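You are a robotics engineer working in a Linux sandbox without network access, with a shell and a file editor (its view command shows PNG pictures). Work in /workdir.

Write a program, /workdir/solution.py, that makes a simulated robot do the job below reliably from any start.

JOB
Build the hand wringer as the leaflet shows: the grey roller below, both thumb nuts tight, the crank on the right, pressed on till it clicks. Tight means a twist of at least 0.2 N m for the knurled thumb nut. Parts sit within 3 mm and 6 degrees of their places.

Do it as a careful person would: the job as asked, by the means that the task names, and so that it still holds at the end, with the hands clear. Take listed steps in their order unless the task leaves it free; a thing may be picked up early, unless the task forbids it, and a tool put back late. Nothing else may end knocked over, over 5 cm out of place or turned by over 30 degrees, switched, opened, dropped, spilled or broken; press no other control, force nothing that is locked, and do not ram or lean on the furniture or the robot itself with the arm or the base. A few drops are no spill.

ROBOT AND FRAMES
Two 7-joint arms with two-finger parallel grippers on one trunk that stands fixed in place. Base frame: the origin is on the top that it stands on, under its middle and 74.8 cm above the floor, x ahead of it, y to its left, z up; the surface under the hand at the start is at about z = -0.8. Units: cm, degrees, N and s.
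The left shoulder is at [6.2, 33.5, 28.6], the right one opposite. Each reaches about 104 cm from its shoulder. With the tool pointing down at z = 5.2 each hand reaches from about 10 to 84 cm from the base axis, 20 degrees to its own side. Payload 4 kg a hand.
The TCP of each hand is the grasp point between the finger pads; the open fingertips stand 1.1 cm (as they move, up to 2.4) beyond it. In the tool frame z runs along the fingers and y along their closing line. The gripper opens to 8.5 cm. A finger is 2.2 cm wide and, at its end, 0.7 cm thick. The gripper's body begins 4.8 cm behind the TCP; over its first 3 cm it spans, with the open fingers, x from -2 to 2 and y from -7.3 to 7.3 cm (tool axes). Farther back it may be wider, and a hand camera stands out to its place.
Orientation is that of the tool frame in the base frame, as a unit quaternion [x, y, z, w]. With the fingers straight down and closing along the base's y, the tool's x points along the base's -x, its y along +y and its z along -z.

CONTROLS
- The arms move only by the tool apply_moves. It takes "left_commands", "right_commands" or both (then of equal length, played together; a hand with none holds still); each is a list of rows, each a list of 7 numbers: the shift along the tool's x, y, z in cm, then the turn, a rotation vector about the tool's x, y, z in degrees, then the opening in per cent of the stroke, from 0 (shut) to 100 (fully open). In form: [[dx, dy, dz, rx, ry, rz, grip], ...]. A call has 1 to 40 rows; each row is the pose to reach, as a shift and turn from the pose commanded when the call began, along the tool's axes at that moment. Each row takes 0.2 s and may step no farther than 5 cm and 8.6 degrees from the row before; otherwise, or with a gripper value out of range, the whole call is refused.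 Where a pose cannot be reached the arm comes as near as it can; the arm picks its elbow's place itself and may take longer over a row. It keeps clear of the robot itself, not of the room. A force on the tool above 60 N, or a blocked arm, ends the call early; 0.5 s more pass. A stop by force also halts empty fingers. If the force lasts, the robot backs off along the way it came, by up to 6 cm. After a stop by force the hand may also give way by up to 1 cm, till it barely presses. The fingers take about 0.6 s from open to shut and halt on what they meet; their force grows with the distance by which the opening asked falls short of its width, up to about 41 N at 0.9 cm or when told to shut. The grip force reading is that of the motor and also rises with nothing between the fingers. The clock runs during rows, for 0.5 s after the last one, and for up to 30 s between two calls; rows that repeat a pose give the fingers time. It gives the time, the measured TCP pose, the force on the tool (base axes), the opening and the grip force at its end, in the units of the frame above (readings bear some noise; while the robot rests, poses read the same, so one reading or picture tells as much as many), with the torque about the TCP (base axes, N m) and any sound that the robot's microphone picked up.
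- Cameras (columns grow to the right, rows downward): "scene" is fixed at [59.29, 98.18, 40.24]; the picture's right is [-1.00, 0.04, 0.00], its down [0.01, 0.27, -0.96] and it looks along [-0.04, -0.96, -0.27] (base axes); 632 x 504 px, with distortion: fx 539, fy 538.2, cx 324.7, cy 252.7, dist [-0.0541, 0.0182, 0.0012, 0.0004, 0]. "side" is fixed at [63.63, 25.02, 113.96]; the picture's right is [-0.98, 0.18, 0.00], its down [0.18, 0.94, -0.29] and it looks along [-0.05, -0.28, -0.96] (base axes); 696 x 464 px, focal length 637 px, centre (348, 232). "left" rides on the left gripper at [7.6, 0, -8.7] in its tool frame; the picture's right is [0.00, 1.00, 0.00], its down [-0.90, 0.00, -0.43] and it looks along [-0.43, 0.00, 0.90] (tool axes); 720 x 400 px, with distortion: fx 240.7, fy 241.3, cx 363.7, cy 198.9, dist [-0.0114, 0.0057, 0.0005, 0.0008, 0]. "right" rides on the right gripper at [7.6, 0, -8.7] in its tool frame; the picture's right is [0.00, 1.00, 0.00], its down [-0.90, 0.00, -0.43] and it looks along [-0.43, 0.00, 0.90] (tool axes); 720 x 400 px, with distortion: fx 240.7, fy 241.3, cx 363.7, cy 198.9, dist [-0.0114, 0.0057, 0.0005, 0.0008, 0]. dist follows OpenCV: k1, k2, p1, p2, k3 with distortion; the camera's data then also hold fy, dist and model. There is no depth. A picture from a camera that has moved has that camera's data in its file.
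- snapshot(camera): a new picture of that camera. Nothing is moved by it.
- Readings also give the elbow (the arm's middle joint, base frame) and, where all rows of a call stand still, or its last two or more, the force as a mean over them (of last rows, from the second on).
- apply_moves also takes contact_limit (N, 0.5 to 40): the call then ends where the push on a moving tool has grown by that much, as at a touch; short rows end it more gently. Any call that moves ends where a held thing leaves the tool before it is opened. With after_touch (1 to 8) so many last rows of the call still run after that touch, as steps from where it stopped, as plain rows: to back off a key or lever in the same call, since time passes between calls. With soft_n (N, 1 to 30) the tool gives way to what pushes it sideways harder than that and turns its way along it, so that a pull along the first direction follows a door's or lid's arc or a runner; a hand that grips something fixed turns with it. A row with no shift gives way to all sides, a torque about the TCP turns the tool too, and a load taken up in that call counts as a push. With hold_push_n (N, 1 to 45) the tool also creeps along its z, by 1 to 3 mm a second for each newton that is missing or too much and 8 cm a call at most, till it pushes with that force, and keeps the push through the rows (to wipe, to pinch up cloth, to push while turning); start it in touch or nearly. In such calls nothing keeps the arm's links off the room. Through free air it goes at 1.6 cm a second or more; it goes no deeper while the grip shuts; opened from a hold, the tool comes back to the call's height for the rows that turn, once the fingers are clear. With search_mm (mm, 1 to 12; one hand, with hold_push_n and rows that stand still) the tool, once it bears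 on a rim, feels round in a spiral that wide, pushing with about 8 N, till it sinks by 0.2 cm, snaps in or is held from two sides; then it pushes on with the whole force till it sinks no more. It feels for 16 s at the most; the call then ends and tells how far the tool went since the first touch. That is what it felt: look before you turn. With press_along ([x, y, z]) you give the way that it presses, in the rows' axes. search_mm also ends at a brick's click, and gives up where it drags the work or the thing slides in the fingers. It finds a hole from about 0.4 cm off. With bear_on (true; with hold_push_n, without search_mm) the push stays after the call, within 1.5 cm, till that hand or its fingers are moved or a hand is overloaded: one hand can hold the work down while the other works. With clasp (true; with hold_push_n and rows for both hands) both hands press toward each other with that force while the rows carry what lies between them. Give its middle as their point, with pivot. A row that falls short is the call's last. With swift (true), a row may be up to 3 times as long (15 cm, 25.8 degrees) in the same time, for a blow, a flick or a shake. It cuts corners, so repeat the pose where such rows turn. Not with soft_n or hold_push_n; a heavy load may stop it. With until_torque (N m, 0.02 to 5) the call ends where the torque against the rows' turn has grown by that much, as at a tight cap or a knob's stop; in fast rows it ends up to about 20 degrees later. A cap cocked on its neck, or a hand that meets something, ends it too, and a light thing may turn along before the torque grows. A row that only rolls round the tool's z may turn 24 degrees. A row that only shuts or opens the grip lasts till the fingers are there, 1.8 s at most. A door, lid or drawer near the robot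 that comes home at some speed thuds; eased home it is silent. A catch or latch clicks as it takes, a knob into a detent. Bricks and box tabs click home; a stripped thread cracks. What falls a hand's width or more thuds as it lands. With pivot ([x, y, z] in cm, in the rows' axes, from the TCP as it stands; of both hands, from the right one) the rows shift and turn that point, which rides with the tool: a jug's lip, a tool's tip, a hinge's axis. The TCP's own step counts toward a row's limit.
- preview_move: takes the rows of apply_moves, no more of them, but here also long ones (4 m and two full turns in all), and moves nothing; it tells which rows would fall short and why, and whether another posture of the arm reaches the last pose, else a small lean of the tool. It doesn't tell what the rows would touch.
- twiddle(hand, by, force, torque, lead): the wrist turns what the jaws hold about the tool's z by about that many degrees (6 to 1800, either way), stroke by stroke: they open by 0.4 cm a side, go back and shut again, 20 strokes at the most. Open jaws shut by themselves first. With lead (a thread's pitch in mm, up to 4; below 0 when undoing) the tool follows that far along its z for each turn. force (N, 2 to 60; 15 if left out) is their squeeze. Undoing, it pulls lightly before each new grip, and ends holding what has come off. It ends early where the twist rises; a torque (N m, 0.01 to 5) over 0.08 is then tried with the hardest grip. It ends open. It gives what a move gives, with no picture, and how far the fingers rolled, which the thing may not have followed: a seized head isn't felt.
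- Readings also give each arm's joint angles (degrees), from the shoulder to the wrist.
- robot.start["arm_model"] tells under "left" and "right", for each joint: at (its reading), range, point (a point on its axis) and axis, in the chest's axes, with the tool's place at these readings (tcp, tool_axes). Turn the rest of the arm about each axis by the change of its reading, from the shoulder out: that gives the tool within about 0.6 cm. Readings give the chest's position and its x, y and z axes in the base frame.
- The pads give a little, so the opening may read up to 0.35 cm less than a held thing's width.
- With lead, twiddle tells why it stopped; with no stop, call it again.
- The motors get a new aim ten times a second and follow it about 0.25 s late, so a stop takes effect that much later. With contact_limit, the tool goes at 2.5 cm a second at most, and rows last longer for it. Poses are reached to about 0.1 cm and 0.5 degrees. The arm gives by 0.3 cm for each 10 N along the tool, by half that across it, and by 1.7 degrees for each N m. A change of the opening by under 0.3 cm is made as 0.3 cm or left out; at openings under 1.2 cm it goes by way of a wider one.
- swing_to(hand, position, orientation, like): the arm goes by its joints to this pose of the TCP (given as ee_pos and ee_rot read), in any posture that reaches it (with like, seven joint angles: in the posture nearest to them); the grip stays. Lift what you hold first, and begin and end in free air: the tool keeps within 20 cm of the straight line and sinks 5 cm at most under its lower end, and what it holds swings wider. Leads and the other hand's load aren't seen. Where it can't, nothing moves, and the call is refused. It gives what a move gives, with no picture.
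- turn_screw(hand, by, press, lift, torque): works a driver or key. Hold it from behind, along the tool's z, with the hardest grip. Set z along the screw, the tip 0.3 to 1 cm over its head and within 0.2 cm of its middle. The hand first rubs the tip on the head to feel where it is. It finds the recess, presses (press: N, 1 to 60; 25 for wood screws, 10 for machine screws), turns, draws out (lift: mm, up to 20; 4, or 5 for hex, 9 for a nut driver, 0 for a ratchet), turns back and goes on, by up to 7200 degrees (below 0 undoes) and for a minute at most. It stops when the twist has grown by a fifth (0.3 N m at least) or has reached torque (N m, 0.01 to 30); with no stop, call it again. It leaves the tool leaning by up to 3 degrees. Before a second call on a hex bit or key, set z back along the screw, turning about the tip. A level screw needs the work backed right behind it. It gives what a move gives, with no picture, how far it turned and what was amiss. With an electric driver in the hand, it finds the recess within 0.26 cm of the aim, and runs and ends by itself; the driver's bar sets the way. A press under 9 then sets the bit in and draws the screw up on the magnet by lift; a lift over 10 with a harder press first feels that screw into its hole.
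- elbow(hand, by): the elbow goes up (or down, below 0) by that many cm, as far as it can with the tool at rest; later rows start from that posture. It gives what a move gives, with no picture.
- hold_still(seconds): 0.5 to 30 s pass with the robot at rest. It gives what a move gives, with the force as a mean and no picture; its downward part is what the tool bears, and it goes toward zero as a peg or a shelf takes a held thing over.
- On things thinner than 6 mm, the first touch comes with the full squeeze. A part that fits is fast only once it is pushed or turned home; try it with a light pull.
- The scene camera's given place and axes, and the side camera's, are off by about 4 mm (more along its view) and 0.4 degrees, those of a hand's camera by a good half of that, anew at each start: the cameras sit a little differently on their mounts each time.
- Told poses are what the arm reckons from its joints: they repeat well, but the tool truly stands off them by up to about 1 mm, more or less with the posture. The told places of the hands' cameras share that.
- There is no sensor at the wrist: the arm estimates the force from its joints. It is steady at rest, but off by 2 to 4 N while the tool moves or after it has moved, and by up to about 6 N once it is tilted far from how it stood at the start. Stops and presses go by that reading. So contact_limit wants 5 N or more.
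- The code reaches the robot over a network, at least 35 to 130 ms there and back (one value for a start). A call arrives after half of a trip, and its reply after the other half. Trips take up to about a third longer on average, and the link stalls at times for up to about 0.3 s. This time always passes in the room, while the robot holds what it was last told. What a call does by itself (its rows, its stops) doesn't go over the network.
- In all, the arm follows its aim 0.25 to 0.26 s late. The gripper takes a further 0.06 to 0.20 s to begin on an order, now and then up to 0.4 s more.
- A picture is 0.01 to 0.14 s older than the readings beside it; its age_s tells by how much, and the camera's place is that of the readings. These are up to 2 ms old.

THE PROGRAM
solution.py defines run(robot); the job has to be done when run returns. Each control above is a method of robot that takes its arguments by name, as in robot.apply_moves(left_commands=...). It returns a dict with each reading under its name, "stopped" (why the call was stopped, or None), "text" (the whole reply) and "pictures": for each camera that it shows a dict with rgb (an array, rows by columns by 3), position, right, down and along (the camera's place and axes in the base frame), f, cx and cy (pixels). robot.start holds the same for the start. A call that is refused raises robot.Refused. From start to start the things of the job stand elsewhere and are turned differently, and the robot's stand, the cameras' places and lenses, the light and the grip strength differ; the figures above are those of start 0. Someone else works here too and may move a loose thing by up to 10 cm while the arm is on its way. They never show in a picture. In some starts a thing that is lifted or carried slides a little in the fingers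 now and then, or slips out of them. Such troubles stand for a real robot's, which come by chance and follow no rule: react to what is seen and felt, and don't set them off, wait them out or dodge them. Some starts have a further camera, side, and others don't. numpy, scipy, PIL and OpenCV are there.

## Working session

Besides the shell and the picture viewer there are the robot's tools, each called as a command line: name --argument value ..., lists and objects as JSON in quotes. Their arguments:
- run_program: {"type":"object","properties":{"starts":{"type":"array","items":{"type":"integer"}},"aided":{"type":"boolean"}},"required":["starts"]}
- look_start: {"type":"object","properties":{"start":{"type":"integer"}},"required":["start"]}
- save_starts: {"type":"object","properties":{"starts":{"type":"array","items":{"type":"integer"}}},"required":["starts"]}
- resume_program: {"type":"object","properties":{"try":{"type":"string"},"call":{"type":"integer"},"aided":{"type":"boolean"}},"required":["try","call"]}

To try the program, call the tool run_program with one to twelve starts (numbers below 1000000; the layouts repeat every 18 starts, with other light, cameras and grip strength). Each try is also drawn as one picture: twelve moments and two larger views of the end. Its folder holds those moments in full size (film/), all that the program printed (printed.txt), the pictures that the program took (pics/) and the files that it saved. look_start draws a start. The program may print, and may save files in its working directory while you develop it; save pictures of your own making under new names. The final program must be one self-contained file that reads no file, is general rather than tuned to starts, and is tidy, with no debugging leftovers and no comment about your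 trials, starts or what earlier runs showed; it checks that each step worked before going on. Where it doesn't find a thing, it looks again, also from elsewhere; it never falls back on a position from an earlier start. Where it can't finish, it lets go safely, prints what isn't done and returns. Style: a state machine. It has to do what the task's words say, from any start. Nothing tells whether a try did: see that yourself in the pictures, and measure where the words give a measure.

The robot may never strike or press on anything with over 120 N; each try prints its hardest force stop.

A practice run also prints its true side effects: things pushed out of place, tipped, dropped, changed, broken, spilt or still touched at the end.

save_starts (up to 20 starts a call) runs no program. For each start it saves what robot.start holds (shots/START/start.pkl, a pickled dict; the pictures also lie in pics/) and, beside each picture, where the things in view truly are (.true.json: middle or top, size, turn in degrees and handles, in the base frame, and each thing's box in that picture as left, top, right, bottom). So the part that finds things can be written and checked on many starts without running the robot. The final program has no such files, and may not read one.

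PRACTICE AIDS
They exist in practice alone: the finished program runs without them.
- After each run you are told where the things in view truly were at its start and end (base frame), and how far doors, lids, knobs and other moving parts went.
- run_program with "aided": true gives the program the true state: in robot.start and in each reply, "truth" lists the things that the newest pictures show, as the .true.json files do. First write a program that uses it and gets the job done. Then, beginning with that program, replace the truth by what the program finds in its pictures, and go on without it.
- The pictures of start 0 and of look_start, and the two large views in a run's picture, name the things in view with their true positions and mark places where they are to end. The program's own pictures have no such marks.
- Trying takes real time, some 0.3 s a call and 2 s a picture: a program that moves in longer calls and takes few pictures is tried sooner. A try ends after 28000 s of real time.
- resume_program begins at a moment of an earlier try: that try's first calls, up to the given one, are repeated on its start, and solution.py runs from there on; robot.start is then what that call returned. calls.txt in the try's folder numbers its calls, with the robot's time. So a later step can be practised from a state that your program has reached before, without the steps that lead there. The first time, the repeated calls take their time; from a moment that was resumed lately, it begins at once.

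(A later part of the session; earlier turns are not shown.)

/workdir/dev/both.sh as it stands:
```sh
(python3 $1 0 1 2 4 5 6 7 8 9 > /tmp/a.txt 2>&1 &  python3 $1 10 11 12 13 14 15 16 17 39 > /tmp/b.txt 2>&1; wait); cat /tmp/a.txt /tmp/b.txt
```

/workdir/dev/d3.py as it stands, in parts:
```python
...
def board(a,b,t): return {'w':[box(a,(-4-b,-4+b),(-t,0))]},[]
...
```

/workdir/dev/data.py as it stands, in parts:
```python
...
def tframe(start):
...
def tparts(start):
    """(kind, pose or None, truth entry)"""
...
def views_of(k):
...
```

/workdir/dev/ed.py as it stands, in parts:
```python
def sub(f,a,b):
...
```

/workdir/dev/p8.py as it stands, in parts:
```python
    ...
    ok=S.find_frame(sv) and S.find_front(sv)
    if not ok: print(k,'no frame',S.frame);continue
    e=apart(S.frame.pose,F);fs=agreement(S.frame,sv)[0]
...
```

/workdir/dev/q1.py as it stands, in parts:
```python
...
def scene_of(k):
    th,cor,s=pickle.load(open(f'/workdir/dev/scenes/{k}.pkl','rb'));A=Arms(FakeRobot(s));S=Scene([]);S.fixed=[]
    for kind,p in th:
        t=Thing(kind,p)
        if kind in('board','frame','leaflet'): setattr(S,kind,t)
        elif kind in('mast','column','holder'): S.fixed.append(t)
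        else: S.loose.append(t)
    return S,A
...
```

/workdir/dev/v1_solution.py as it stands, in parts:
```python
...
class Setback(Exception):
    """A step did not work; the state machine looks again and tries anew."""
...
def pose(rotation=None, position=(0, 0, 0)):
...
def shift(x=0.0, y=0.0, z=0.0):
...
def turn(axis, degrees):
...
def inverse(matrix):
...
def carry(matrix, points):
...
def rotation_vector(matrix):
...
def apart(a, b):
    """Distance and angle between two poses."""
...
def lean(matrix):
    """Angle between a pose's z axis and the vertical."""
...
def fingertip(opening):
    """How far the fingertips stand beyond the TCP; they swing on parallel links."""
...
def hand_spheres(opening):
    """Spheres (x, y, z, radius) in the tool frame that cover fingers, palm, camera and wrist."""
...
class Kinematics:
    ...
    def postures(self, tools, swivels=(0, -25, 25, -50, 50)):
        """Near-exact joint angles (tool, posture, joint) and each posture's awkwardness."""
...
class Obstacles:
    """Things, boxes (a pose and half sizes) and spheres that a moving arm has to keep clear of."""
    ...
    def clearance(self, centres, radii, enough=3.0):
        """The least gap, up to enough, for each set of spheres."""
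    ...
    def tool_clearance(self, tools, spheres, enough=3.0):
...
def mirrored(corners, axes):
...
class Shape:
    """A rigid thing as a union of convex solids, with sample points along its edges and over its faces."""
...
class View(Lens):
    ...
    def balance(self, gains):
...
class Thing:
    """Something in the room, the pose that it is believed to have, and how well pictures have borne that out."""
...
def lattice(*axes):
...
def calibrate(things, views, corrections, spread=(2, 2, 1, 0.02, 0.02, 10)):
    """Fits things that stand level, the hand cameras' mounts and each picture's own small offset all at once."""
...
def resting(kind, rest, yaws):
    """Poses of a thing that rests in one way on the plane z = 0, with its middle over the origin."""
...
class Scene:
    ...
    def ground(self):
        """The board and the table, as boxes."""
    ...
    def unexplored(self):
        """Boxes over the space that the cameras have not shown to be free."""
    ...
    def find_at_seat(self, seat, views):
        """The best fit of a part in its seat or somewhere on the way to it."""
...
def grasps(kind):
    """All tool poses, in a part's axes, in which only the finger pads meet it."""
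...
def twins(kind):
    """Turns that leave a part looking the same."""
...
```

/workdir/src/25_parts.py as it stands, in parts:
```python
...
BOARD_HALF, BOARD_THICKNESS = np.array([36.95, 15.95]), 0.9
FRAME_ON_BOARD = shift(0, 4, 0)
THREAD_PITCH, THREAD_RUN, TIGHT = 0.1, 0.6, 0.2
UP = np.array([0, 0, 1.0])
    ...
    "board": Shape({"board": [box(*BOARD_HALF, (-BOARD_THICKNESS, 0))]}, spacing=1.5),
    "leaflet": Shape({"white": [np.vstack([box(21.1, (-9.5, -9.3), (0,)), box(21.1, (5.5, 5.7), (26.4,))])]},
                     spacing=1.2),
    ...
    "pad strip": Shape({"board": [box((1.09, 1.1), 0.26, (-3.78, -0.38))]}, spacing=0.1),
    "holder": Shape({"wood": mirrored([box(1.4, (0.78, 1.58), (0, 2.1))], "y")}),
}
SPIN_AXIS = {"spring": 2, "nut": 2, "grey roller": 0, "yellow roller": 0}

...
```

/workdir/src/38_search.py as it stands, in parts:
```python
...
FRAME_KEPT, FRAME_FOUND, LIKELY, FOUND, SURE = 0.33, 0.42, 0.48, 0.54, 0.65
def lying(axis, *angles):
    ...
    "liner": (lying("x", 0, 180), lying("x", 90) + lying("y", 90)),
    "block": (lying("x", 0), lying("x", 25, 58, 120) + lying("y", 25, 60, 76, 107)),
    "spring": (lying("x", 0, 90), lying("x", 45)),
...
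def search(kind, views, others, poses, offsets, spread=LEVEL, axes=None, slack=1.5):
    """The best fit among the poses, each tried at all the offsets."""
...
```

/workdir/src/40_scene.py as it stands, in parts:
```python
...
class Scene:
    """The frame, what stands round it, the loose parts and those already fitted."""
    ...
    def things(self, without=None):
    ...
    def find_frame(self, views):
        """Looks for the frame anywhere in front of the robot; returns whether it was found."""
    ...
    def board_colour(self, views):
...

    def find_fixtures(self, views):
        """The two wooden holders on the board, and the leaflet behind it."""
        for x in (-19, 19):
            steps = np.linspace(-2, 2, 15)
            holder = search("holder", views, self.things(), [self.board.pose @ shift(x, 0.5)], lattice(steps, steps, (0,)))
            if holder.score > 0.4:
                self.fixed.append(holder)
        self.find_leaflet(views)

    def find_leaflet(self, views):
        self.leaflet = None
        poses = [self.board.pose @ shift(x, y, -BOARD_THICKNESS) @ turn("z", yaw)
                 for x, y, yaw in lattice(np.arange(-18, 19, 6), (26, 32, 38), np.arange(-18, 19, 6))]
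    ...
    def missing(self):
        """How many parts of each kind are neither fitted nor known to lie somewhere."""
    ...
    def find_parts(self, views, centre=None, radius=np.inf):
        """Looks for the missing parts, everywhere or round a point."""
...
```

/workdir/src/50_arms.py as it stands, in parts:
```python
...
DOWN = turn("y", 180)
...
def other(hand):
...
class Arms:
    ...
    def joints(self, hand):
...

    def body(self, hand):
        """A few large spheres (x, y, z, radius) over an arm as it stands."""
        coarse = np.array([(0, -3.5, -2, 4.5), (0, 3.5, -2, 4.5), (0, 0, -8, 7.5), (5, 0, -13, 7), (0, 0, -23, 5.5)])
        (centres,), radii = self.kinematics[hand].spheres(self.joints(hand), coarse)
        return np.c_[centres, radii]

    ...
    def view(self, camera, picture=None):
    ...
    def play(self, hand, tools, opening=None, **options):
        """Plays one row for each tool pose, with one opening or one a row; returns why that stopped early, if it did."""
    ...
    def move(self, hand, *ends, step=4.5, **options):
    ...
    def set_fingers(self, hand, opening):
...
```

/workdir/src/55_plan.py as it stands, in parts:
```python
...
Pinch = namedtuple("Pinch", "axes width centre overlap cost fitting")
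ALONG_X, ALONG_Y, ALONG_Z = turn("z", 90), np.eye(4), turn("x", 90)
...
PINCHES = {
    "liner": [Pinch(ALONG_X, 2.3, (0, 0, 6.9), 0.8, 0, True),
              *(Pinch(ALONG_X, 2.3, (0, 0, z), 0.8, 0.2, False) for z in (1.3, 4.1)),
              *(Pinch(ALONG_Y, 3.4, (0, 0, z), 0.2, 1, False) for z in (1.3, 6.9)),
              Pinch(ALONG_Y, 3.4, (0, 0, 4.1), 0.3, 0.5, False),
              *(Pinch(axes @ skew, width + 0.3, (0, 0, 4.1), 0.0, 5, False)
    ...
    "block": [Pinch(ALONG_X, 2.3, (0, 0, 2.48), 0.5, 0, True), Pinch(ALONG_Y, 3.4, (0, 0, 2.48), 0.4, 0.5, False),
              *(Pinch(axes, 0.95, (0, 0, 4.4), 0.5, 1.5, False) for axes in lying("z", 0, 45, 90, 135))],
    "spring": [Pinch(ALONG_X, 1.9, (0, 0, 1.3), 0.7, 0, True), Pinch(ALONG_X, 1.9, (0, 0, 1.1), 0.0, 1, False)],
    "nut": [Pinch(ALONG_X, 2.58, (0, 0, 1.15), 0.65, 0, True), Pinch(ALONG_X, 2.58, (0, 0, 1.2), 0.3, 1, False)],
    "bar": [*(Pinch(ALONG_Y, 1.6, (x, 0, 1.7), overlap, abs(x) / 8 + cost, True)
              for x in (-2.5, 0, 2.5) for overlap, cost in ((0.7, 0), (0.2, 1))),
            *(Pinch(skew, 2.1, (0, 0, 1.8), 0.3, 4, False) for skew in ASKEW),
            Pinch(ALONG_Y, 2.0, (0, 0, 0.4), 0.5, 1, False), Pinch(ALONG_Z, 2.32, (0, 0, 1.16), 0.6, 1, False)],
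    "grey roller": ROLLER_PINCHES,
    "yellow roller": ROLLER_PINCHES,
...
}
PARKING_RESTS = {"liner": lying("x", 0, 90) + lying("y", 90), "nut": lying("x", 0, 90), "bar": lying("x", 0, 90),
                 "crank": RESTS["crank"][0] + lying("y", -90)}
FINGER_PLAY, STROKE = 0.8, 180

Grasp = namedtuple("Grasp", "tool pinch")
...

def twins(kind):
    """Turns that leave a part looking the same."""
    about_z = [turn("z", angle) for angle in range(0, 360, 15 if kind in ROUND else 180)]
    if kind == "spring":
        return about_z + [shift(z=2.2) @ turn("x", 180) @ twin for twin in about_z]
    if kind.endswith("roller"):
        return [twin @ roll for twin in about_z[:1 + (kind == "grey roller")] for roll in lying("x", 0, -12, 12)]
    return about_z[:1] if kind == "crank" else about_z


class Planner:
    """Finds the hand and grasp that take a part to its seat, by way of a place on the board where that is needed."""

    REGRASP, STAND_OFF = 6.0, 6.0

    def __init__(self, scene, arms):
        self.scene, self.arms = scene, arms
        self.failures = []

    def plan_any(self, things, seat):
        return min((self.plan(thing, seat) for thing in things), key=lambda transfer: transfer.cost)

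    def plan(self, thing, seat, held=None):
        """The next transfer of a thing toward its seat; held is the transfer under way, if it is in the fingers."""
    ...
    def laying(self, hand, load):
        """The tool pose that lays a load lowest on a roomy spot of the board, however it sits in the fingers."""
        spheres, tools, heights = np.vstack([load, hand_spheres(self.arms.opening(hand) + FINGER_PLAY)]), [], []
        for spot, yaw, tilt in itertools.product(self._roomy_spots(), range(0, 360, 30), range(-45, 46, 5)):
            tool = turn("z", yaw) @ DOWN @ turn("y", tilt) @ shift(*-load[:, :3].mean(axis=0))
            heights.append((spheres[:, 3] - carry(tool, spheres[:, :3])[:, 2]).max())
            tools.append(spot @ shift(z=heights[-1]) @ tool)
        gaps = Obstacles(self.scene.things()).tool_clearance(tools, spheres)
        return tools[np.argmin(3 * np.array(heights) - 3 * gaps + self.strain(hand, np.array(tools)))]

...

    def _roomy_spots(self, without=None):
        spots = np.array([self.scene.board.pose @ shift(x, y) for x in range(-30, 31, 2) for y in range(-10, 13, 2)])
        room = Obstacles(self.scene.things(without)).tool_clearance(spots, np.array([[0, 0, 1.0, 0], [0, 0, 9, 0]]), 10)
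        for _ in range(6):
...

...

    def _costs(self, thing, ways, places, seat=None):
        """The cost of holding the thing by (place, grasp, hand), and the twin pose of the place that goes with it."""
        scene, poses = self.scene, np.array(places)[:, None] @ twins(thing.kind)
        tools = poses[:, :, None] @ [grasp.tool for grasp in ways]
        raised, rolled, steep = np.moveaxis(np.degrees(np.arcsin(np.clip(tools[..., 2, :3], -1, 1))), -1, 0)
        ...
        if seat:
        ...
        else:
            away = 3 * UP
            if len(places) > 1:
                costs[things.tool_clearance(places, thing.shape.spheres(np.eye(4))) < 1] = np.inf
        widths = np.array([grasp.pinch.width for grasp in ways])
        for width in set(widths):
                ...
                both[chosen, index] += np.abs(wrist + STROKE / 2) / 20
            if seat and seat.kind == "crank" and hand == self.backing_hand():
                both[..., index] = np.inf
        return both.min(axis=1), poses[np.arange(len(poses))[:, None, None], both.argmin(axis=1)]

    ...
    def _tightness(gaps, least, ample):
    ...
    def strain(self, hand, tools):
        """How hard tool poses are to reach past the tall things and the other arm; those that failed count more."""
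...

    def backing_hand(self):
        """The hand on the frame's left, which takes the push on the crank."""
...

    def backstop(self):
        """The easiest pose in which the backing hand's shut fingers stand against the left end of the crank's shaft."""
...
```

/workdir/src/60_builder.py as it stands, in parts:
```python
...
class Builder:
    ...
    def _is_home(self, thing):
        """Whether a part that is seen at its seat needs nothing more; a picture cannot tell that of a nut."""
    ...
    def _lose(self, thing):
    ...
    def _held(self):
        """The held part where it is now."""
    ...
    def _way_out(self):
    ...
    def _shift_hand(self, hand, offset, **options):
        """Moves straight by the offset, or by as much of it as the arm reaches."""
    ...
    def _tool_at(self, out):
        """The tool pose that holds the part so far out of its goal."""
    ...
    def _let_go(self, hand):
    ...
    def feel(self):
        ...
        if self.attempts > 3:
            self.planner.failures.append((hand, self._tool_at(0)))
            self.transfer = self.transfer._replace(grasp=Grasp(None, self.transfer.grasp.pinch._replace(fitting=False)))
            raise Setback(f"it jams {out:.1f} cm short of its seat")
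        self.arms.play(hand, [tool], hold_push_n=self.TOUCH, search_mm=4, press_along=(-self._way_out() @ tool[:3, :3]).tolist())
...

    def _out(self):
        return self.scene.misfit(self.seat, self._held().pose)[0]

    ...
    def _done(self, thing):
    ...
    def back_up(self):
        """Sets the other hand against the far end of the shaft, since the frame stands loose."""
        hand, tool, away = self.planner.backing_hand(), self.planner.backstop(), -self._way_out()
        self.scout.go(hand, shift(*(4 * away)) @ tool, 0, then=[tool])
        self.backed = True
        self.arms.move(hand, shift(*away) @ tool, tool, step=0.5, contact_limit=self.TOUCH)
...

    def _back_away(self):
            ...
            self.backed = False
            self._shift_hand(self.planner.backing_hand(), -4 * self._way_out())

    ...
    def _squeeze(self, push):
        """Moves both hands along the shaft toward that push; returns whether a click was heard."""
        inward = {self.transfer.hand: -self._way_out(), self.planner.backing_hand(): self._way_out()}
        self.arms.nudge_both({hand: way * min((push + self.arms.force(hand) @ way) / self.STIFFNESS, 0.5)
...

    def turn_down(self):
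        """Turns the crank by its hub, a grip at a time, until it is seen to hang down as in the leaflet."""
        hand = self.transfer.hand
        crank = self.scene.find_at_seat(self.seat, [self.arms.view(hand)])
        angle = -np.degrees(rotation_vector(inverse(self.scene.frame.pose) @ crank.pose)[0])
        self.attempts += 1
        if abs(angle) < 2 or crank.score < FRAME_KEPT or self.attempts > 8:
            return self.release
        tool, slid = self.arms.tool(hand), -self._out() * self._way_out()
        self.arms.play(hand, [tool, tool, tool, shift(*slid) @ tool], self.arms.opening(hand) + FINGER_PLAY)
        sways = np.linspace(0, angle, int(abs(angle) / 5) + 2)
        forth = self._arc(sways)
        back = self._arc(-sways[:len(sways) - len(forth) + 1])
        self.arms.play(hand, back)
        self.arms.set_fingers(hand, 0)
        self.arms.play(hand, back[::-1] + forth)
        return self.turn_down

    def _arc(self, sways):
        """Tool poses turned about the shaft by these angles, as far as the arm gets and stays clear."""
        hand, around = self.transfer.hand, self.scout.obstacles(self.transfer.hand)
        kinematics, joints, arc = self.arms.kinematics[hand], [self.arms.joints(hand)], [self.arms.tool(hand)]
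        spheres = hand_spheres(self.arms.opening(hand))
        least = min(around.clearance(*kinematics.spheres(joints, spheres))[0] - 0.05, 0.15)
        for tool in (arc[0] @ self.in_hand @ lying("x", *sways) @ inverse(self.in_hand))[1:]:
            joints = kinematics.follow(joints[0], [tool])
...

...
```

```bash
cd /workdir/dev && cat ed.py; cat > t.py <<'E'
from ed import sub
sub('src/25_parts.py','''box(21.1, (-9.5, -9.3), (0,))''','''box(21.1, (-9.5, 4.0), (0,))''')
sub('src/25_parts.py','''    "holder": Shape({"wood": mirrored([box(1.4, (0.78, 1.58), (0, 2.1))], "y")}),
''','''    "holder": Shape({"wood": mirrored([box(1.4, (0.78, 1.58), (0, 2.1))], "y")}),
    "cradle": Shape({"wood": mirrored([box(5.05, (1.4, 1.9), (0, 0.5))], "y")}),
''')
sub('src/25_parts.py','''FRAME_ON_BOARD = shift(0, 4, 0)
''','''BOARD_FITTINGS = (("holder", -18, 0.5), ("holder", 19, 0.5), ("cradle", -23.5, -9.5), ("cradle", 21.5, -9.5))
FRAME_ON_BOARD = shift(0, 4, 0)
''')
sub('src/40_scene.py','''    def find_fixtures(self, views):
        """The two wooden holders on the board, and the leaflet behind it."""
        for x in (-19, 19):
            steps = np.linspace(-2, 2, 15)
            holder = search("holder", views, self.things(), [self.board.pose @ shift(x, 0.5)], lattice(steps, steps, (0,)))
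            if holder.score > 0.4:
                self.fixed.append(holder)
        self.find_leaflet(views)

    def find_leaflet(self, views):
        self.leaflet = None
''','''    def find_fixtures(self, views):
        """The wooden fittings of the board, and the leaflet behind it."""
        self.fixed += [Thing(kind, self.board.pose @ shift(x, y)) for kind, x, y in BOARD_FITTINGS]
''')
sub('src/38_search.py','''lying("x", 25, 58, 120) + lying("y", 25, 60, 76, 107)''','''lying("x", 25, 58, 90, 122) + lying("y", 25, 60, 90)''')
E
python3 t.py; cat > p9.py <<'E'
"""offline test of the first survey on saved pictures; writes scenes/K.pkl"""
from data import *
import time,sys,core
def rep(t,s):
    c=[x for k,P,x in tparts(s) if k==t.kind];x=min(c,key=lambda x:np.linalg.norm(t.middle-x['centre']));e=np.linalg.norm(t.middle-x['centre'])
    return e,f'{t.kind[:6]} {t.score:.2f} e{e:.1f}'+(f'!{carry(inverse(tframe(s)),t.middle).round()}' if e>.5 else '')
for k in map(int,sys.argv[1:]):
    s,A,sv,vs=views_of(k);F=tframe(s);t0=time.time();S=Scene([A.kinematics[h].shoulder for h in HANDS]);sv=[v for v in sv if v.camera!='side']
    if not S.find_frame(sv): print(k,'no frame');continue
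    for c in ('left','right','scene'):
        g=128/S.board_colour([v for v in sv+vs if v.camera==c])
        for v in sv+vs:
            if v.camera==c: v.balance(g)
    calibrate([S.frame,S.board],[v for v in vs+sv if v.camera in HANDS],A.corrections)
    S.find_fixtures(sv+vs);t=[t for t in s['truth'] if 'leaflet' in t['name']][0];L=shift(*t['centre'][:2],F[2,3]-.9)@turn('z',t['yaw'])
    S.find_parts(vs)
    print(k,f'{time.time()-t0:.0f}s B',np.array(apart(S.board.pose@FRAME_ON_BOARD,F)).round(1),S.leaflet and (f'L{S.leaflet.score:.2f}',np.array(apart(S.leaflet.pose,L)).round(1).tolist()),'|'.join(r for t in S.loose for e,r in [rep(t,s)] if t.score<SURE or e>.4),dict(S.missing()) or '',flush=True)
    pickle.dump(([(t.kind,t.pose) for t in [S.board]+S.things()],A.corrections,s),open(f'/workdir/dev/scenes/{k}.pkl','wb'))
E
time sh both.sh p9.py; cat q1.py
```

```text
def sub(f,a,b):
    f='/workdir/'+f if f[0]!='/' else f
    s=open(f).read(); assert s.count(a)==1,(f,s.count(a),a); open(f,'w').write(s.replace(a,b))
0 53s B [0.2 0.6] ('L0.43', [0.4, 1.4]) liner 0.59 e0.1|block 0.65 e0.2|spring 0.64 e0.2 
1 18s B [0.1 0.3] ('L0.53', [0.3, 0.6]) spring 0.65 e0.1 
2 15s B [0.1 0.2] ('L0.61', [0.3, 1.4])  
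4 21s B [0.1 0.5] ('L0.63', [0.3, 0.1]) spring 0.62 e0.1 
5 28s B [0.1 0.5] ('L0.54', [0.2, 0.7]) spring 0.62 e0.1 
6 24s B [0.1 0.5] ('L0.56', [0.4, 1.5]) spring 0.53 e0.8![18.  7.  1.] 
7 23s B [0.1 0.1] ('L0.53', [0.3, 0.6]) liner 0.55 e0.0 
8 14s B [0.  0.4] ('L0.53', [0.2, 0.3])  
9 14s B [0.  0.4] ('L0.53', [0.3, 1.0])  
10 27s B [0.1 0.1] ('L0.62', [0.2, 0.3]) spring 0.65 e0.3 
11 20s B [0.1 0.4] ('L0.46', [0.3, 0.8])  
12 18s B [0.1 0.5] ('L0.58', [0.1, 0.8])  
13 19s B [0.1 0.2] ('L0.54', [0.2, 0.4])  
14 20s B [0.1 0.4] ('L0.61', [0.2, 0.8]) spring 0.65 e0.1|spring 0.60 e0.1 
15 35s B [0.1 0.4] ('L0.47', [0.2, 1.3]) liner 0.63 e0.1|liner 0.55 e1.0![-21. -20.   3.]|spring 0.65 e0.1|spring 0.63 e0.1 
16 17s B [0.1 0.1] ('L0.51', [0.1, 0.8])  
17 29s B [0.1 0.2] ('L0.51', [0.0, 0.6]) spring 0.62 e0.2|spring 0.55 e0.1 
39 35s B [0.1 0.2] ('L0.52', [0.1, 0.8]) liner 0.60 e0.2|liner 0.56 e0.1|spring 0.65 e0.2 
from data import *
import time,sys
def scene_of(k):
    th,cor,s=pickle.load(open(f'/workdir/dev/scenes/{k}.pkl','rb'));A=Arms(FakeRobot(s));S=Scene([]);S.fixed=[]
    for kind,p in th:
        t=Thing(kind,p)
        if kind in('board','frame','leaflet'): setattr(S,kind,t)
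        elif kind in('mast','column','holder'): S.fixed.append(t)
        else: S.loose.append(t)
    return S,A
def desc(T): return '%d/%d'%(180-lean(T)+.5,np.degrees(np.arcsin(T[2,0])).round())
if __name__=='__main__':
  for k in map(int,sys.argv[1:]):
    S,A=scene_of(k);P=Planner(S,A);out=[];t0=time.time()
    for seat in SEATS:
        c=[t for t in S.loose if t.kind==seat.kind]
        if not c: out.append('none');S.fitted[seat]=shift(*seat.position);continue
        o=seat.kind[:2]+':'
        for n in range(4):
            T=min((P.plan(t,seat) for t in c),key=lambda t:t.cost)
            if not np.isfinite(T.cost): o+='FAIL';break
            G=(S.frame.pose@T.goal if T.fitting else T.goal)
            o+=f"{T.hand[0].upper()}{T.cost:.0f}({desc(T.start@T.grasp.tool)}>{desc(G@T.grasp.tool)})".replace('(0/0>0/0)','')
            if T.fitting: break
            T.thing.pose=T.goal;o+='+'
        S.loose.remove(T.thing);S.fitted[seat]=shift(*seat.position);out.append(o)
    print(k,f'{time.time()-t0:.0f}s',' '.join(out),flush=True)
real	3m41.591s
user	7m8.872s
sys	0m0.585s
```

```bash
cd /workdir/dev && cat > t.py <<'E'
from ed import sub
import re
s=open('/workdir/src/55_plan.py').read()
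s=s[:s.index('    def backing_hand(self):')]+'''    def backstop(self, hand, other_arm):
        """The cost and pose with which a hand's shut fingers best stand against the left end of the crank's shaft."""
        frame, kinematics, spheres = self.scene.frame.pose, self.arms.kinematics[hand], hand_spheres(0)
        tools = frame @ [shift(-10.9, 0, 7.9) @ turn("x", sway) @ turn("y", -tilt) @ DOWN @ shift(0.8, 0, -fingertip(0))
                         @ turn("z", roll) for sway, tilt, roll
                         in lattice(np.arange(-75, 76, 15), np.arange(10, 71, 10), np.arange(0, 360, 90))]
        around = Obstacles(self.scene.things(), self.scene.ground() + self.scene.unexplored())
        between = Obstacles(spheres=other_arm).clearance(
            *kinematics.spheres(kinematics.postures(tools, (0,))[0][:, 0], spheres), 6)
        costs = (np.maximum(self.strain(hand, tools), self.strain(hand, shift(*(-self.BACK_OFF * frame[:3, 0])) @ tools))
                 + self._tightness(between, 1.5, 6) + np.abs(tools[:, :3, 2] @ frame[:3, 1])
                 + self._tightness(around.tool_clearance(tools, spheres[spheres[:, 2] < -1.5]), 0.25, 3))
        return costs.min(), tools[costs.argmin()]
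'''
open('/workdir/src/55_plan.py','w').write(s)
sub('src/55_plan.py','REGRASP, STAND_OFF = 6.0, 6.0','REGRASP, STAND_OFF, BACK_OFF = 6.0, 6.0, 2.5')
sub('src/55_plan.py','''            if seat and seat.kind == "crank" and hand == self.backing_hand():
                both[..., index] = np.inf
''','''            if seat and seat.kind == "crank":
                pressing = kinematics.postures(scene.frame.pose @ shift(15, 0, 9) @ DOWN)[0][0, 0]
                both[..., index] += self.backstop(other(hand), self.arms.body(hand, pressing))[0]
''')
sub('src/50_arms.py','''    def body(self, hand):
        """A few large spheres (x, y, z, radius) over an arm as it stands."""''','''    def body(self, hand, joints=None):
        """A few large spheres (x, y, z, radius) over an arm, as it stands or with other joint angles."""''')
sub('src/50_arms.py','spheres(self.joints(hand), coarse)','spheres(self.joints(hand) if joints is None else joints, coarse)')
sub('src/60_builder.py','''        hand, tool, away = self.planner.backing_hand(), self.planner.backstop(), -self._way_out()
        self.scout.go(hand, shift(*(4 * away)) @ tool, 0, then=[tool])
''','''        hand, away = other(self.transfer.hand), -self._way_out()
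        cost, tool = self.planner.backstop(hand, self.arms.body(self.transfer.hand))
        if np.isinf(cost):
            self._give_up_grasp()
            raise Setback("no hand can back the frame up")
        self.scout.go(hand, shift(*(Planner.BACK_OFF * away)) @ tool, 0, then=[tool])
''')
sub('src/60_builder.py','self._shift_hand(self.planner.backing_hand(), -4 * self._way_out())','self._shift_hand(other(self.transfer.hand), -Planner.BACK_OFF * self._way_out())')
sub('src/60_builder.py','self.planner.backing_hand(): self._way_out()','other(self.transfer.hand): self._way_out()')
sub('src/60_builder.py','''            self.planner.failures.append((hand, self._tool_at(0)))
            self.transfer = self.transfer._replace(grasp=Grasp(None, self.transfer.grasp.pinch._replace(fitting=False)))
''','''            self._give_up_grasp()
''')
sub('src/60_builder.py','''    def _out(self):
''','''    def _give_up_grasp(self):
        """Has the part put down and taken in another way before it is tried again."""
        grasp = self.transfer.grasp
        self.planner.failures.append((self.transfer.hand, self._tool_at(0)))
        self.transfer = self.transfer._replace(grasp=grasp._replace(pinch=grasp.pinch._replace(fitting=False)))

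    def _out(self):
''')
s=open('/workdir/src/60_builder.py').read()
a=s.index('    def turn_down(self):');b=s.index('    def _arc(self')
s=s[:a]+'''    def turn_down(self):
        """Lets go and looks at the crank; turns it on by its hub unless it hangs down as in the leaflet."""
        hand, crank, slid = self.transfer.hand, self._held(), shift(*(-self._out() * self._way_out()))
        tool, hub = slid @ self.arms.tool(hand), slid @ crank.pose
        self._lose(crank)
        self._let_go(hand)
        seen = self.scene.find_at_seat(self.seat, [self.arms.view(hand)])
        angle = self._crank_angle(seen.pose if seen.score > LIKELY else hub)
        self.attempts += 1
        if abs(angle) < 2 or self.attempts > 8:
            return self._done(seen) if self._is_home(seen) else self.inspect
        self.arms.move(hand, tool @ shift(z=-3), tool, step=1, contact_limit=self.TOUCH)
        sways = np.linspace(0, -angle, int(abs(angle) / 5) + 2)
        forth = self._arc(hub, sways)
        back = self._arc(hub, -sways[:len(sways) - len(forth) + 1])
        self.arms.play(hand, back)
        self.arms.set_fingers(hand, 0)
        self.in_hand, self.sought = inverse(back[-1]) @ hub @ turn("x", angle - self._crank_angle(hub)), None
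        self.arms.play(hand, back[::-1] + forth)
        return self.turn_down

    def _crank_angle(self, place):
        return np.degrees(rotation_vector(inverse(self.scene.frame.pose) @ place)[0])

'''+s[b:]
open('/workdir/src/60_builder.py','w').write(s)
sub('src/60_builder.py','''    def _arc(self, sways):
        """Tool poses turned about the shaft by''','''    def _arc(self, hub, sways):
        """Tool poses turned about the hub's axis by''')
sub('src/60_builder.py','''(arc[0] @ self.in_hand @ lying("x", *sways) @ inverse(self.in_hand))[1:]''','''(hub @ lying("x", *sways) @ inverse(hub) @ arc[0])[1:]''')
sub('src/55_plan.py','''"nut": lying("x", 0, 90), "bar": lying("x", 0, 90),
                 "crank"''','''"block": lying("y", 0, 90), "spring": lying("x", 0, 90),
                 "nut": lying("x", 0, 90), "bar": lying("x", 0, 90), "crank"''')
sub('dev/q1.py',"'holder')","'holder','cradle')")
E
python3 t.py; time sh both.sh q1.py
```

```text
0 10s li:R1 li:R2(15/15>15/15) gr:R6(15/15>19/15) ye:L3 bl:R3 bl:R11(16/-15>15/-15)+R1 sp:R1(3/3>0/0) sp:R1 ba:R1(15/15>15/15) nu:R2 nu:L2 cr:R14(5/-2>5/-2)+L4(13/13>15/15)
1 16s li:L2 li:L27(30/30>30/30)+R14(30/-30>60/60)+L1 gr:L5(15/15>19/15) ye:L4(15/15>15/15) bl:L1 bl:R3 sp:L2 sp:R2 ba:L1(15/15>15/15) nu:L2 nu:L2 cr:R17(5/-4>5/-4)+R6(13/13>15/15)
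2 4s li:R1 li:R2 gr:R6(15/15>19/15) ye:R3(15/15>15/15) bl:R2(15/-15>15/-15) bl:L2 sp:L1 sp:L1(9/-9>0/0) ba:L4(12/12>15/15) nu:R2 nu:L3 cr:L5(5/2>15/0)
4 17s li:R2 li:R32(15/0>15/0)+L12(30/-30>60/60)+L1 gr:L5(15/15>19/15) ye:L3 bl:R2 bl:L2(15/15>15/15) sp:L2 sp:R4(7/7>15/15) ba:R1(15/15>15/15) nu:R3 nu:L2 cr:R14(5/-2>5/-2)+L5(5/2>15/0)
5 4s li:R1 li:L2 gr:R6(15/15>19/15) ye:L3 bl:R2(9/9>15/15) bl:R2(14/14>15/15) sp:R2 sp:R2(6/6>0/0) ba:R1(15/15>15/15) nu:R2 nu:L2 cr:L5(13/13>15/15)
6 23s li:R12(16/16>15/15)+L5(30/30>60/-60) li:R13(15/-15>15/-15)+L5(30/30>60/-60) gr:R6(15/15>19/15) ye:L3 bl:R2 bl:R3(15/15>15/15) sp:R2 sp:L3(15/15>30/-30) ba:R1(15/15>15/15) nu:R3 nu:L15(30/-30>60/60)+L2 cr:R10(13/13>15/15)
7 9s li:L1 li:L1 gr:L5(15/15>19/15) ye:L4 bl:L1 bl:L10(30/-30>30/-30)+L1 sp:L2(5/5>0/0) sp:R4 ba:FAIL nu:L2 nu:L2 cr:R7(13/13>15/15)
8 4s li:R1 li:L2 gr:R6(15/15>19/15) ye:L2(15/15>15/15) bl:L2 bl:R3(15/-15>15/-15) sp:L1 sp:L1(5/-5>0/0) ba:L2(15/15>15/15) nu:R2 nu:L2 cr:L2(13/13>15/15)
9 16s li:L1 li:L23(30/30>30/30)+L13(30/30>60/-60)+L1 gr:L5(15/15>19/15) ye:L4(15/15>15/15) bl:L1 bl:L1 sp:L1 sp:R4 ba:L4(27/27>30/30) nu:L2 nu:L2 cr:R7(13/13>15/15)
10 14s li:R2(15/15>15/15) li:R12(15/-15>15/-15)+L6(30/30>60/-60) gr:L5(15/15>19/15) ye:L3 bl:R2 bl:R11(15/-15>15/-15)+L1 sp:R1(7/-7>0/0) sp:L2(15/15>15/15) ba:R1(15/15>15/15) nu:R3 nu:L2 cr:L9(16/2>10/0)
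11 21s li:R2 li:R20+R13(45/-45>45/45)+L1 gr:R6(15/15>19/15) ye:L2(15/15>15/15) bl:L2 bl:L3(4/1>0/0) sp:L1 sp:L2 ba:R2(15/15>15/15) nu:L3 nu:L10(15/15>15/15)+L2 cr:L2(13/13>15/15)
12 12s li:L3(15/-15>15/-15) li:L24(30/30>30/30)+L12(30/-30>60/60)+L1 gr:L5(15/15>19/15) ye:L5(15/15>15/15) bl:L2(15/15>15/15) bl:L3(28/28>30/-30) sp:L2 sp:R7(15/-15>15/-15) ba:L1(15/15>15/15) nu:L2 nu:L2 cr:R8(13/13>15/15)
13 18s li:R1 li:R23(15/-15>15/-15)+R12(30/-30>60/60)+R1 gr:R5(15/15>19/15) ye:L3 bl:R1(1/0>0/0) bl:R11(2/2>60/60)+R1 sp:R1 sp:L1 ba:R1(15/15>15/15) nu:R2 nu:L2 cr:L5(13/13>15/15)
14 27s li:R2 li:R14+R7(45/45>45/-45) gr:L6(15/15>19/15) ye:L2(15/15>15/15) bl:L2 bl:L1(1/0>0/0) sp:L1 sp:L16(30/-30>60/60)+L1 ba:R2(15/15>15/15) nu:L2 nu:L17(15/14>60/60)+L2 cr:L2(13/13>15/15)
15 4s li:L2 li:L2(15/15>15/15) gr:L5(15/15>19/15) ye:L4 bl:L2 bl:R4(15/15>15/15) sp:R3 sp:R3 ba:L1(15/15>15/15) nu:L2 nu:L2 cr:R12(13/13>15/15)
16 4s li:R1 li:R1 gr:L6(15/15>19/15) ye:L3 bl:R2 bl:L1(1/0>0/0) sp:R2(13/13>15/15) sp:L3(10/-10>0/0) ba:R1(15/15>15/15) nu:R3 nu:L2 cr:L7(5/2>15/0)
17 4s li:L2 li:L2(15/15>15/15) gr:R6(15/15>19/15) ye:L2(15/15>15/15) bl:L2(6/-6>0/0) bl:L2 sp:L2(1/1>15/-15) sp:L3 ba:R2(11/11>15/15) nu:L2 nu:L5 cr:L3(13/13>15/15)
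39 12s li:L1(1/1>0/0) li:R4(15/15>15/15) gr:R6(15/15>19/15) ye:L2(15/15>15/15) bl:L1 bl:L3(15/-15>15/-15) sp:L1 sp:L3(12/-12>0/0) ba:R2(12/12>15/15) nu:L3 nu:L14(1/-1>45/45)+L2 cr:L14(11/9>5/-4)+L2(13/13>15/15)
real	1m58.254s
user	3m29.737s
sys	0m10.180s
```

```bash
cd /workdir/dev && cat > why.py <<'E'
from q1 import *
def why(P,t,n=25):
    S=P.scene;ways=grasps(t.kind);rows=[]
    th,gr=Obstacles(S.things(t),S.unexplored()),Obstacles(boxes=S.ground())
    for tw in twins(t.kind):
        for g in ways:
            T=t.pose@tw@g.tool
            if lean(T)<117: continue
            sp=hand_spheres(g.pinch.width+FINGER_PLAY)
            rows.append([PINCHES[t.kind].index(g.pinch) if 0 else [i for i,p in enumerate(PINCHES[t.kind]) if p is g.pinch][0],180-lean(T),gr.tool_clearance(T,sp)[0],min(th.tool_clearance(T@shift(z=-b),sp)[0] for b in (0,2,4,6)),*[P.arms.kinematics[h].strain(T[None])[0] for h in HANDS],*[P.strain(h,T[None])[0] for h in HANDS]])
    rows=np.array(rows);rows=rows[np.isfinite(rows[:,4:6].min(1))]
    rows=rows[np.argsort(-np.minimum(rows[:,2],rows[:,3]))]
    print('pinch lean ground things kinL kinR strL strR');print(rows[:n].round(2))
if __name__=='__main__':
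    S,A=scene_of(7);P=Planner(S,A);t=[t for t in S.loose if t.kind=='bar'][0];print(t.pose);why(P,t,40)
E
python3 why.py
```

```text
[[-0.01  1.   -0.   83.33]
 [-1.   -0.01 -0.    1.77]
 [-0.    0.    1.    0.55]
 [ 0.    0.    0.    1.  ]]
pinch lean ground things kinL kinR strL strR
[[ 7.   24.77  0.71  3.    0.04   inf  0.04   inf]
 [ 7.   24.77  0.71  3.    0.04   inf  0.04   inf]
 [ 6.   24.77  0.71  3.    0.04   inf  0.04   inf]
 [ 6.   24.77  0.71  3.    0.04   inf  0.04   inf]
 [ 6.   24.92  0.7   3.     inf  1.13   inf  1.77]
 [ 7.   24.92  0.7   3.     inf  1.13   inf  1.77]
 [ 7.   24.92  0.7   2.72   inf  1.13   inf  1.77]
 [ 6.   24.92  0.7   2.72   inf  1.13   inf  1.77]]
```

```bash
cd /workdir/dev && cat > t.py <<'E'
from ed import sub
s=open('/workdir/src/55_plan.py').read()
a=s.index('    def _roomy_spots(');b=s.index('    def _costs(')
s=s[:a]+'''    def _roomy_spots(self, spheres, without=None):
        """In each patch of the board, the spot that leaves these spheres and a hand over them the most room."""
        cells = lattice(np.arange(-31, 32, 2), np.arange(-10, 13, 2), (0,))
        spots, patches = self.scene.board.pose @ [shift(*cell) for cell in cells], cells[:, :2] // 16 @ (2, 1)
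        around = Obstacles(self.scene.things(without))
        room = around.tool_clearance(spots, spheres, 6)
        usable = (room > 1) & (np.abs(cells[:, None, :2] + spheres[:, :2]) < BOARD_HALF).all(axis=(1, 2))
        room += around.tool_clearance(spots, np.array([[0, 0, 9.0, 0]]), 12) / 2 - np.abs(cells[:, 0]) / 20
        return [spots[np.where(usable & (patches == patch), room, -np.inf).argmax()] for patch in set(patches[usable])]

    def _parks(self, thing):
        """Poses in which the thing could rest at roomy spots of the board."""
        return [spot @ place for rest in PARKING_RESTS.get(thing.kind, [np.eye(4)])
                for place in resting(thing.kind, rest, np.arange(0, 360, 30))
                for spot in self._roomy_spots(thing.shape.spheres(place), thing)]

'''+s[b:]
open('/workdir/src/55_plan.py','w').write(s)
sub('src/55_plan.py','''            away = 3 * UP
            if len(places) > 1:
                costs[things.tool_clearance(places, thing.shape.spheres(np.eye(4))) < 1] = np.inf
''','''            away = 3 * UP
''')
sub('src/55_plan.py','self._roomy_spots(), range','self._roomy_spots(np.zeros((1, 4))), range')
E
python3 t.py; cat > mc.py <<'E'
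"""Monte Carlo of fallen parts: mc.py seed n"""
from q1 import *
R={'liner':[(turn('y',90),.6),(turn('x',90),.4)],'block':[(turn('y',90),.6),(turn('x',58),.16),(turn('x',90),.12),(turn('x',122),.12)],'spring':[(turn('x',90),.85),(np.eye(4),.15)],
'nut':[(turn('x',90),.2),(turn('x',46),.3),(turn('x',180),.3),(np.eye(4),.2)],'bar':[(np.eye(4),.6),(turn('x',142),.3),(turn('x',180),.1)],'crank':[(RESTS['crank'][0][0],.4),(RESTS['crank'][0][1],.4),(turn('y',-90),.2)],'grey roller':[(np.eye(4),1)],'yellow roller':[(np.eye(4),1)]}
def case(i):
    r=np.random.default_rng(i);k=r.choice([0,1,2,39]+list(range(4,18)));n=r.integers(12);S,A=scene_of(k);P=Planner(S,A)
    for seat in SEATS[:n+1]:
        c=[t for t in S.loose if t.kind==seat.kind];t=c[r.integers(len(c))];S.loose.remove(t)
        if seat is not SEATS[n]: S.fitted[seat]=shift(*seat.position)
    F=S.frame.pose;a=carry(inverse(F),t.middle)[:2];b=np.array(seat.position[:2]);O=Obstacles(S.things())
    while 1:
        p=a+(b-a)*r.uniform()+r.normal(0,4,2);rest=R[t.kind][r.choice(len(R[t.kind]),p=[x[1] for x in R[t.kind]])][0]
        z=.95 if (np.abs(p)<[11,6]).all() else 0 if (np.abs(p+[0,4])<BOARD_HALF).all() else -.9
        if p[1]<-22: continue
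        t.pose=F@shift(*p,z)@resting(t.kind,rest,r.uniform(0,360,1))[0];sp=np.c_[t.shape.points[::5],np.zeros(len(t.shape.points[::5]))]
        if O.tool_clearance(shift(z=.03)@t.pose,sp)[0]>0 and Obstacles(boxes=S.ground()).tool_clearance(t.pose,sp)[0]>-.25: break
    S.loose.append(t);return k,S,P,t,seat
def solve(P,t,seat):
    o=''
    for n in range(5):
        T=P.plan(t,seat)
        if not np.isfinite(T.cost): return o+'FAIL'+('(pick)' if np.isinf(P._costs(t,grasps(t.kind),[t.pose])[0].min()) else '')
        o+=f"{T.hand[0].upper()}{T.cost:.0f}"
        if T.fitting: return o
        t.pose=T.goal;o+='+'
    return o+'FAIL(loop)'
if __name__=='__main__':
  for i in (range(int(sys.argv[1]),int(sys.argv[2])) if len(sys.argv)==3 else map(int,sys.argv[1:])):
    k,S,P,t,seat=case(i);d=f'{i} L{k} {seat.name} at{carry(inverse(S.frame.pose),t.middle).round(1)} lean{lean(t.pose):.0f}';t0=time.time()
    print(d,solve(P,t,seat),f'{time.time()-t0:.0f}s',flush=True)
E
python3 q1.py 7; (timeout 500 python3 mc.py 0 60 > /tmp/a.txt 2>&1 & timeout 500 python3 mc.py 60 120 > /tmp/b.txt 2>&1; wait); cat /tmp/a.txt /tmp/b.txt | wc -l; grep -h "FAIL\|Error" /tmp/a.txt /tmp/b.txt; cat /tmp/a.txt /tmp/b.txt | grep -v FAIL | awk '{n=gsub(/\+/,"+",$(NF-1)); c[n]++} END{for(k in c) print k, c[k]}'
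```

```text
7 14s li:L1 li:L1 gr:L5(15/15>19/15) ye:L4 bl:L1 bl:L10(30/-30>30/-30)+L1 sp:L2(5/5>0/0) sp:R4 ba:L20(25/14>25/14)+L1(15/15>15/15) nu:L2 nu:L2 cr:R7(13/13>15/15)
120
13 L16 right thumb nut at[ 3.5 -8.9  0.8] lean180 FAIL 4s
15 L16 top bar at[-13.7   8.4   1.4] lean142 FAIL 1s
17 L13 right thumb nut at[ -8.5 -12.2   0.8] lean180 FAIL 5s
19 L10 right pressure block at[-1.3 -4.   2.1] lean90 FAIL(pick) 3s
22 L13 left pressure block at[-22.6  -1.    1.7] lean122 FAIL 3s
35 L1 left pressure block at[-3.8  5.7  2.1] lean90 FAIL(pick) 3s
37 L2 top bar at[-25.8  -4.8   1.4] lean142 FAIL 1s
38 L4 right pressure block at[ 6.2 -4.3  2.1] lean90 FAIL(pick) 3s
39 L17 left spring at[3.4 2.6 1.8] lean90 FAIL(pick) 8s
42 L1 left thumb nut at[-13.1  -9.1   0.8] lean180 FAIL 4s
46 L9 right thumb nut at[  2.6 -13.8   0.8] lean180 FAIL 4s
49 L0 left pressure block at[-3.   3.7  2.1] lean90 FAIL(pick) 3s
55 L17 left thumb nut at[-11.2  -8.9   0.8] lean180 FAIL 4s
57 L1 top bar at[-27.    4.7   1.4] lean142 FAIL(pick) 1s
61 L7 left pressure block at[-22.4   1.6   1.7] lean122 FAIL 4s
69 L0 left spring at[-0.   3.2  1.8] lean90 FAIL(pick) 8s
72 L17 right thumb nut at[  5.9 -21.5  -0.1] lean180 FAIL(pick) 4s
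76 L10 left thumb nut at[-4.5 -8.7  0.8] lean180 FAIL 4s
78 L13 right pressure block at[5.3 4.6 2.1] lean90 FAIL(pick) 4s
100 L13 right thumb nut at[  2.2 -14.7   0.8] lean180 FAIL 4s
104 L12 right thumb nut at[  5.9 -11.4   0.8] lean180 FAIL 4s
107 L1 right spring at[6.4 3.3 1.8] lean90 FAIL(pick) 9s
114 L2 top bar at[-35.7  -6.    1.4] lean142 FAIL 1s
117 L2 right thumb nut at[ -0.1 -12.1   0.8] lean180 FAIL 4s
0 48
1 35
2 13
```

```bash
cd /workdir/dev && cat > t.py <<'E'
from ed import sub
sub('src/55_plan.py','''              *(Pinch(axes, 0.95, (0, 0, 4.4), 0.5, 1.5, False) for axes in lying("z", 0, 45, 90, 135))],
    "spring": [Pinch(ALONG_X, 1.9, (0, 0, 1.3), 0.7, 0, True), Pinch(ALONG_X, 1.9, (0, 0, 1.1), 0.0, 1, False)],
    "nut": [Pinch(ALONG_X, 2.58, (0, 0, 1.15), 0.65, 0, True), Pinch(ALONG_X, 2.58, (0, 0, 1.2), 0.3, 1, False)],
''','''              *(Pinch(axes, 0.95, (0, 0, 4.4), 0.5, 1.5, False) for axes in lying("z", 0, 45, 90, 135)),
              Pinch(ALONG_Z, 5.0, (0, 0, 2.5), 0.3, 2, False)],
    "spring": [Pinch(ALONG_X, 1.9, (0, 0, 1.3), 0.7, 0, True), Pinch(ALONG_X, 1.9, (0, 0, 1.1), 0.0, 1, False),
               Pinch(ALONG_Z, 2.2, (0, 0, 1.1), 0.0, 2, False)],
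    "nut": [Pinch(ALONG_X, 2.58, (0, 0, 1.15), 0.65, 0, True), Pinch(ALONG_X, 2.58, (0, 0, 1.2), 0.3, 1, False),
            Pinch(ALONG_X, 2.58, (0, 0, 1.1), 0.0, 3, False)],
''')
sub('src/55_plan.py','''            Pinch(ALONG_Y, 2.0, (0, 0, 0.4), 0.5, 1, False), Pinch(ALONG_Z, 2.32, (0, 0, 1.16), 0.6, 1, False)],
''','''            Pinch(ALONG_Y, 2.0, (0, 0, 0.4), 0.5, 1, False), Pinch(ALONG_Z, 2.32, (0, 0, 1.16), 0.6, 1, False),
            *(Pinch(ALONG_X, 2.2, (POST_X, y, 0.39), 0.3, 4, False) for y in (-2.3, 2.3))],
''')
s=open('/workdir/src/55_plan.py').read()
a=s.index('PARKING_RESTS =');b=s.index('FINGER_PLAY, STROKE')
s=s[:a]+'''# How a part may be put down between two grasps; from some of these it tips on by itself.
PARKING_RESTS = {"liner": lying("x", 0, 90) + lying("y", 90), "block": lying("x", 0, 58) + lying("y", 90),
                 "spring": lying("x", 0, 90), "nut": lying("x", 0, 46, 105, 180), "bar": lying("x", 0, 40, 70, 142),
                 "crank": RESTS["crank"][0] + lying("y", -90)}
'''+s[b:]
open('/workdir/src/55_plan.py','w').write(s)
E
python3 t.py; F="13 15 17 19 22 35 37 38 39 42 46 49"; G="55 57 61 69 72 76 78 100 104 107 114 117"; (timeout 500 python3 mc.py $F > /tmp/a.txt 2>&1 & timeout 500 python3 mc.py $G > /tmp/b.txt 2>&1; wait); cat /tmp/a.txt /tmp/b.txt
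```

```text
13 L16 right thumb nut at[ 3.5 -8.9  0.8] lean180 L33+R16+L5 42s
15 L16 top bar at[-13.7   8.4   1.4] lean142 L26+R6 4s
17 L13 right thumb nut at[ -8.5 -12.2   0.8] lean180 L32+R15+R5 39s
19 L10 right pressure block at[-1.3 -4.   2.1] lean90 FAIL(pick) 8s
22 L13 left pressure block at[-22.6  -1.    1.7] lean122 R13+R4 7s
35 L1 left pressure block at[-3.8  5.7  2.1] lean90 L25+L13+L2 13s
37 L2 top bar at[-25.8  -4.8   1.4] lean142 R24+L6 4s
38 L4 right pressure block at[ 6.2 -4.3  2.1] lean90 FAIL(pick) 8s
39 L17 left spring at[3.4 2.6 1.8] lean90 FAIL(pick) 28s
42 L1 left thumb nut at[-13.1  -9.1   0.8] lean180 L33+R17+L5 37s
46 L9 right thumb nut at[  2.6 -13.8   0.8] lean180 L33+R16+L5 36s
49 L0 left pressure block at[-3.   3.7  2.1] lean90 FAIL(pick) 7sbash:  6795 Killed                     timeout 500 python3 mc.py $G > /tmp/b.txt 2>&1
```

```bash
cd /workdir/dev && free -m; cat /sys/fs/cgroup/memory.max; cat > t.py <<'E'
from ed import sub
sub('src/55_plan.py','''def twins(kind):
    """Turns that leave a part looking the same."""
    about_z = [turn("z", angle) for angle in range(0, 360, 15 if kind in ROUND else 180)]''','''def twins(kind, step=15):
    """Turns that leave a part looking the same."""
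    about_z = [turn("z", angle) for angle in range(0, 360, step if kind in ROUND else 180)]''')
sub('src/55_plan.py','''                for place in resting(thing.kind, rest, np.arange(0, 360, 30))
''','''                for place in lying("z", *range(0, 360, 30)) @ resting(thing.kind, rest, np.zeros(1))[0]
''')
sub('src/55_plan.py','''np.array(places)[:, None] @ twins(thing.kind)
''','''np.array(places)[:, None] @ twins(thing.kind, 15 if len(places) == 1 else 180)
''')
E
python3 t.py; G="55 57 61 69 72 76 78 100 104 107 114 117"; /usr/bin/time -v python3 mc.py $G 2>&1 | grep -v "^\s" ; python3 - <<'E'
from mc import *
import resource,cProfile,pstats
k,S,P,t,seat=case(35)
cProfile.run('P.plan(t,seat)','/tmp/p');pstats.Stats('/tmp/p').sort_stats('cumtime').print_stats(12)
print(resource.getrusage(0).ru_maxrss/1e3,{k:len(grasps(k)) for k in PINCHES})
E
```

```text
               total        used        free      shared  buff/cache   available
Mem:            3984         319        3670          13         215        3665
Swap:              0           0           0
bash: line 391: /usr/bin/time: No such file or directory
Mon Jan  4 05:02:45 2027    /tmp/p

         471976 function calls in 9.662 seconds

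   Ordered by: cumulative time
   List reduced from 182 to 12 due to restriction <12>

   ncalls  tottime  percall  cumtime  percall filename:lineno(function)
        1    0.000    0.000    9.662    9.662 {built-in method builtins.exec}
        1    0.000    0.000    9.662    9.662 <string>:1(<module>)
        1    0.001    0.001    9.662    9.662 /workdir/src/55_plan.py:81(plan)
        3    0.055    0.018    8.850    2.950 /workdir/src/55_plan.py:131(_costs)
      496    0.231    0.000    8.789    0.018 /workdir/src/10_kin.py:153(tool_clearance)
      502    0.978    0.002    8.597    0.017 /workdir/src/10_kin.py:137(clearance)
     6026    3.950    0.001    3.950    0.001 /workdir/src/10_kin.py:158(_gap)
     6068    1.614    0.000    1.616    0.000 /workdir/src/00_head.py:56(carry)
     2006    0.075    0.000    1.240    0.001 /workdir/src/20_shapes.py:75(distances)
    31860    1.029    0.000    1.029    0.000 {method 'reduce' of 'numpy.ufunc' objects}
        1    0.001    0.001    0.708    0.708 /workdir/src/55_plan.py:125(_parks)
       36    0.025    0.001    0.705    0.020 /workdir/src/55_plan.py:115(_roomy_spots)


432.968 {'liner': 360, 'block': 244, 'spring': 144, 'nut': 144, 'bar': 198, 'grey roller': 152, 'yellow roller': 144, 'crank': 154}cat: /sys/fs/cgroup/memory.max: No such file or directory
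```

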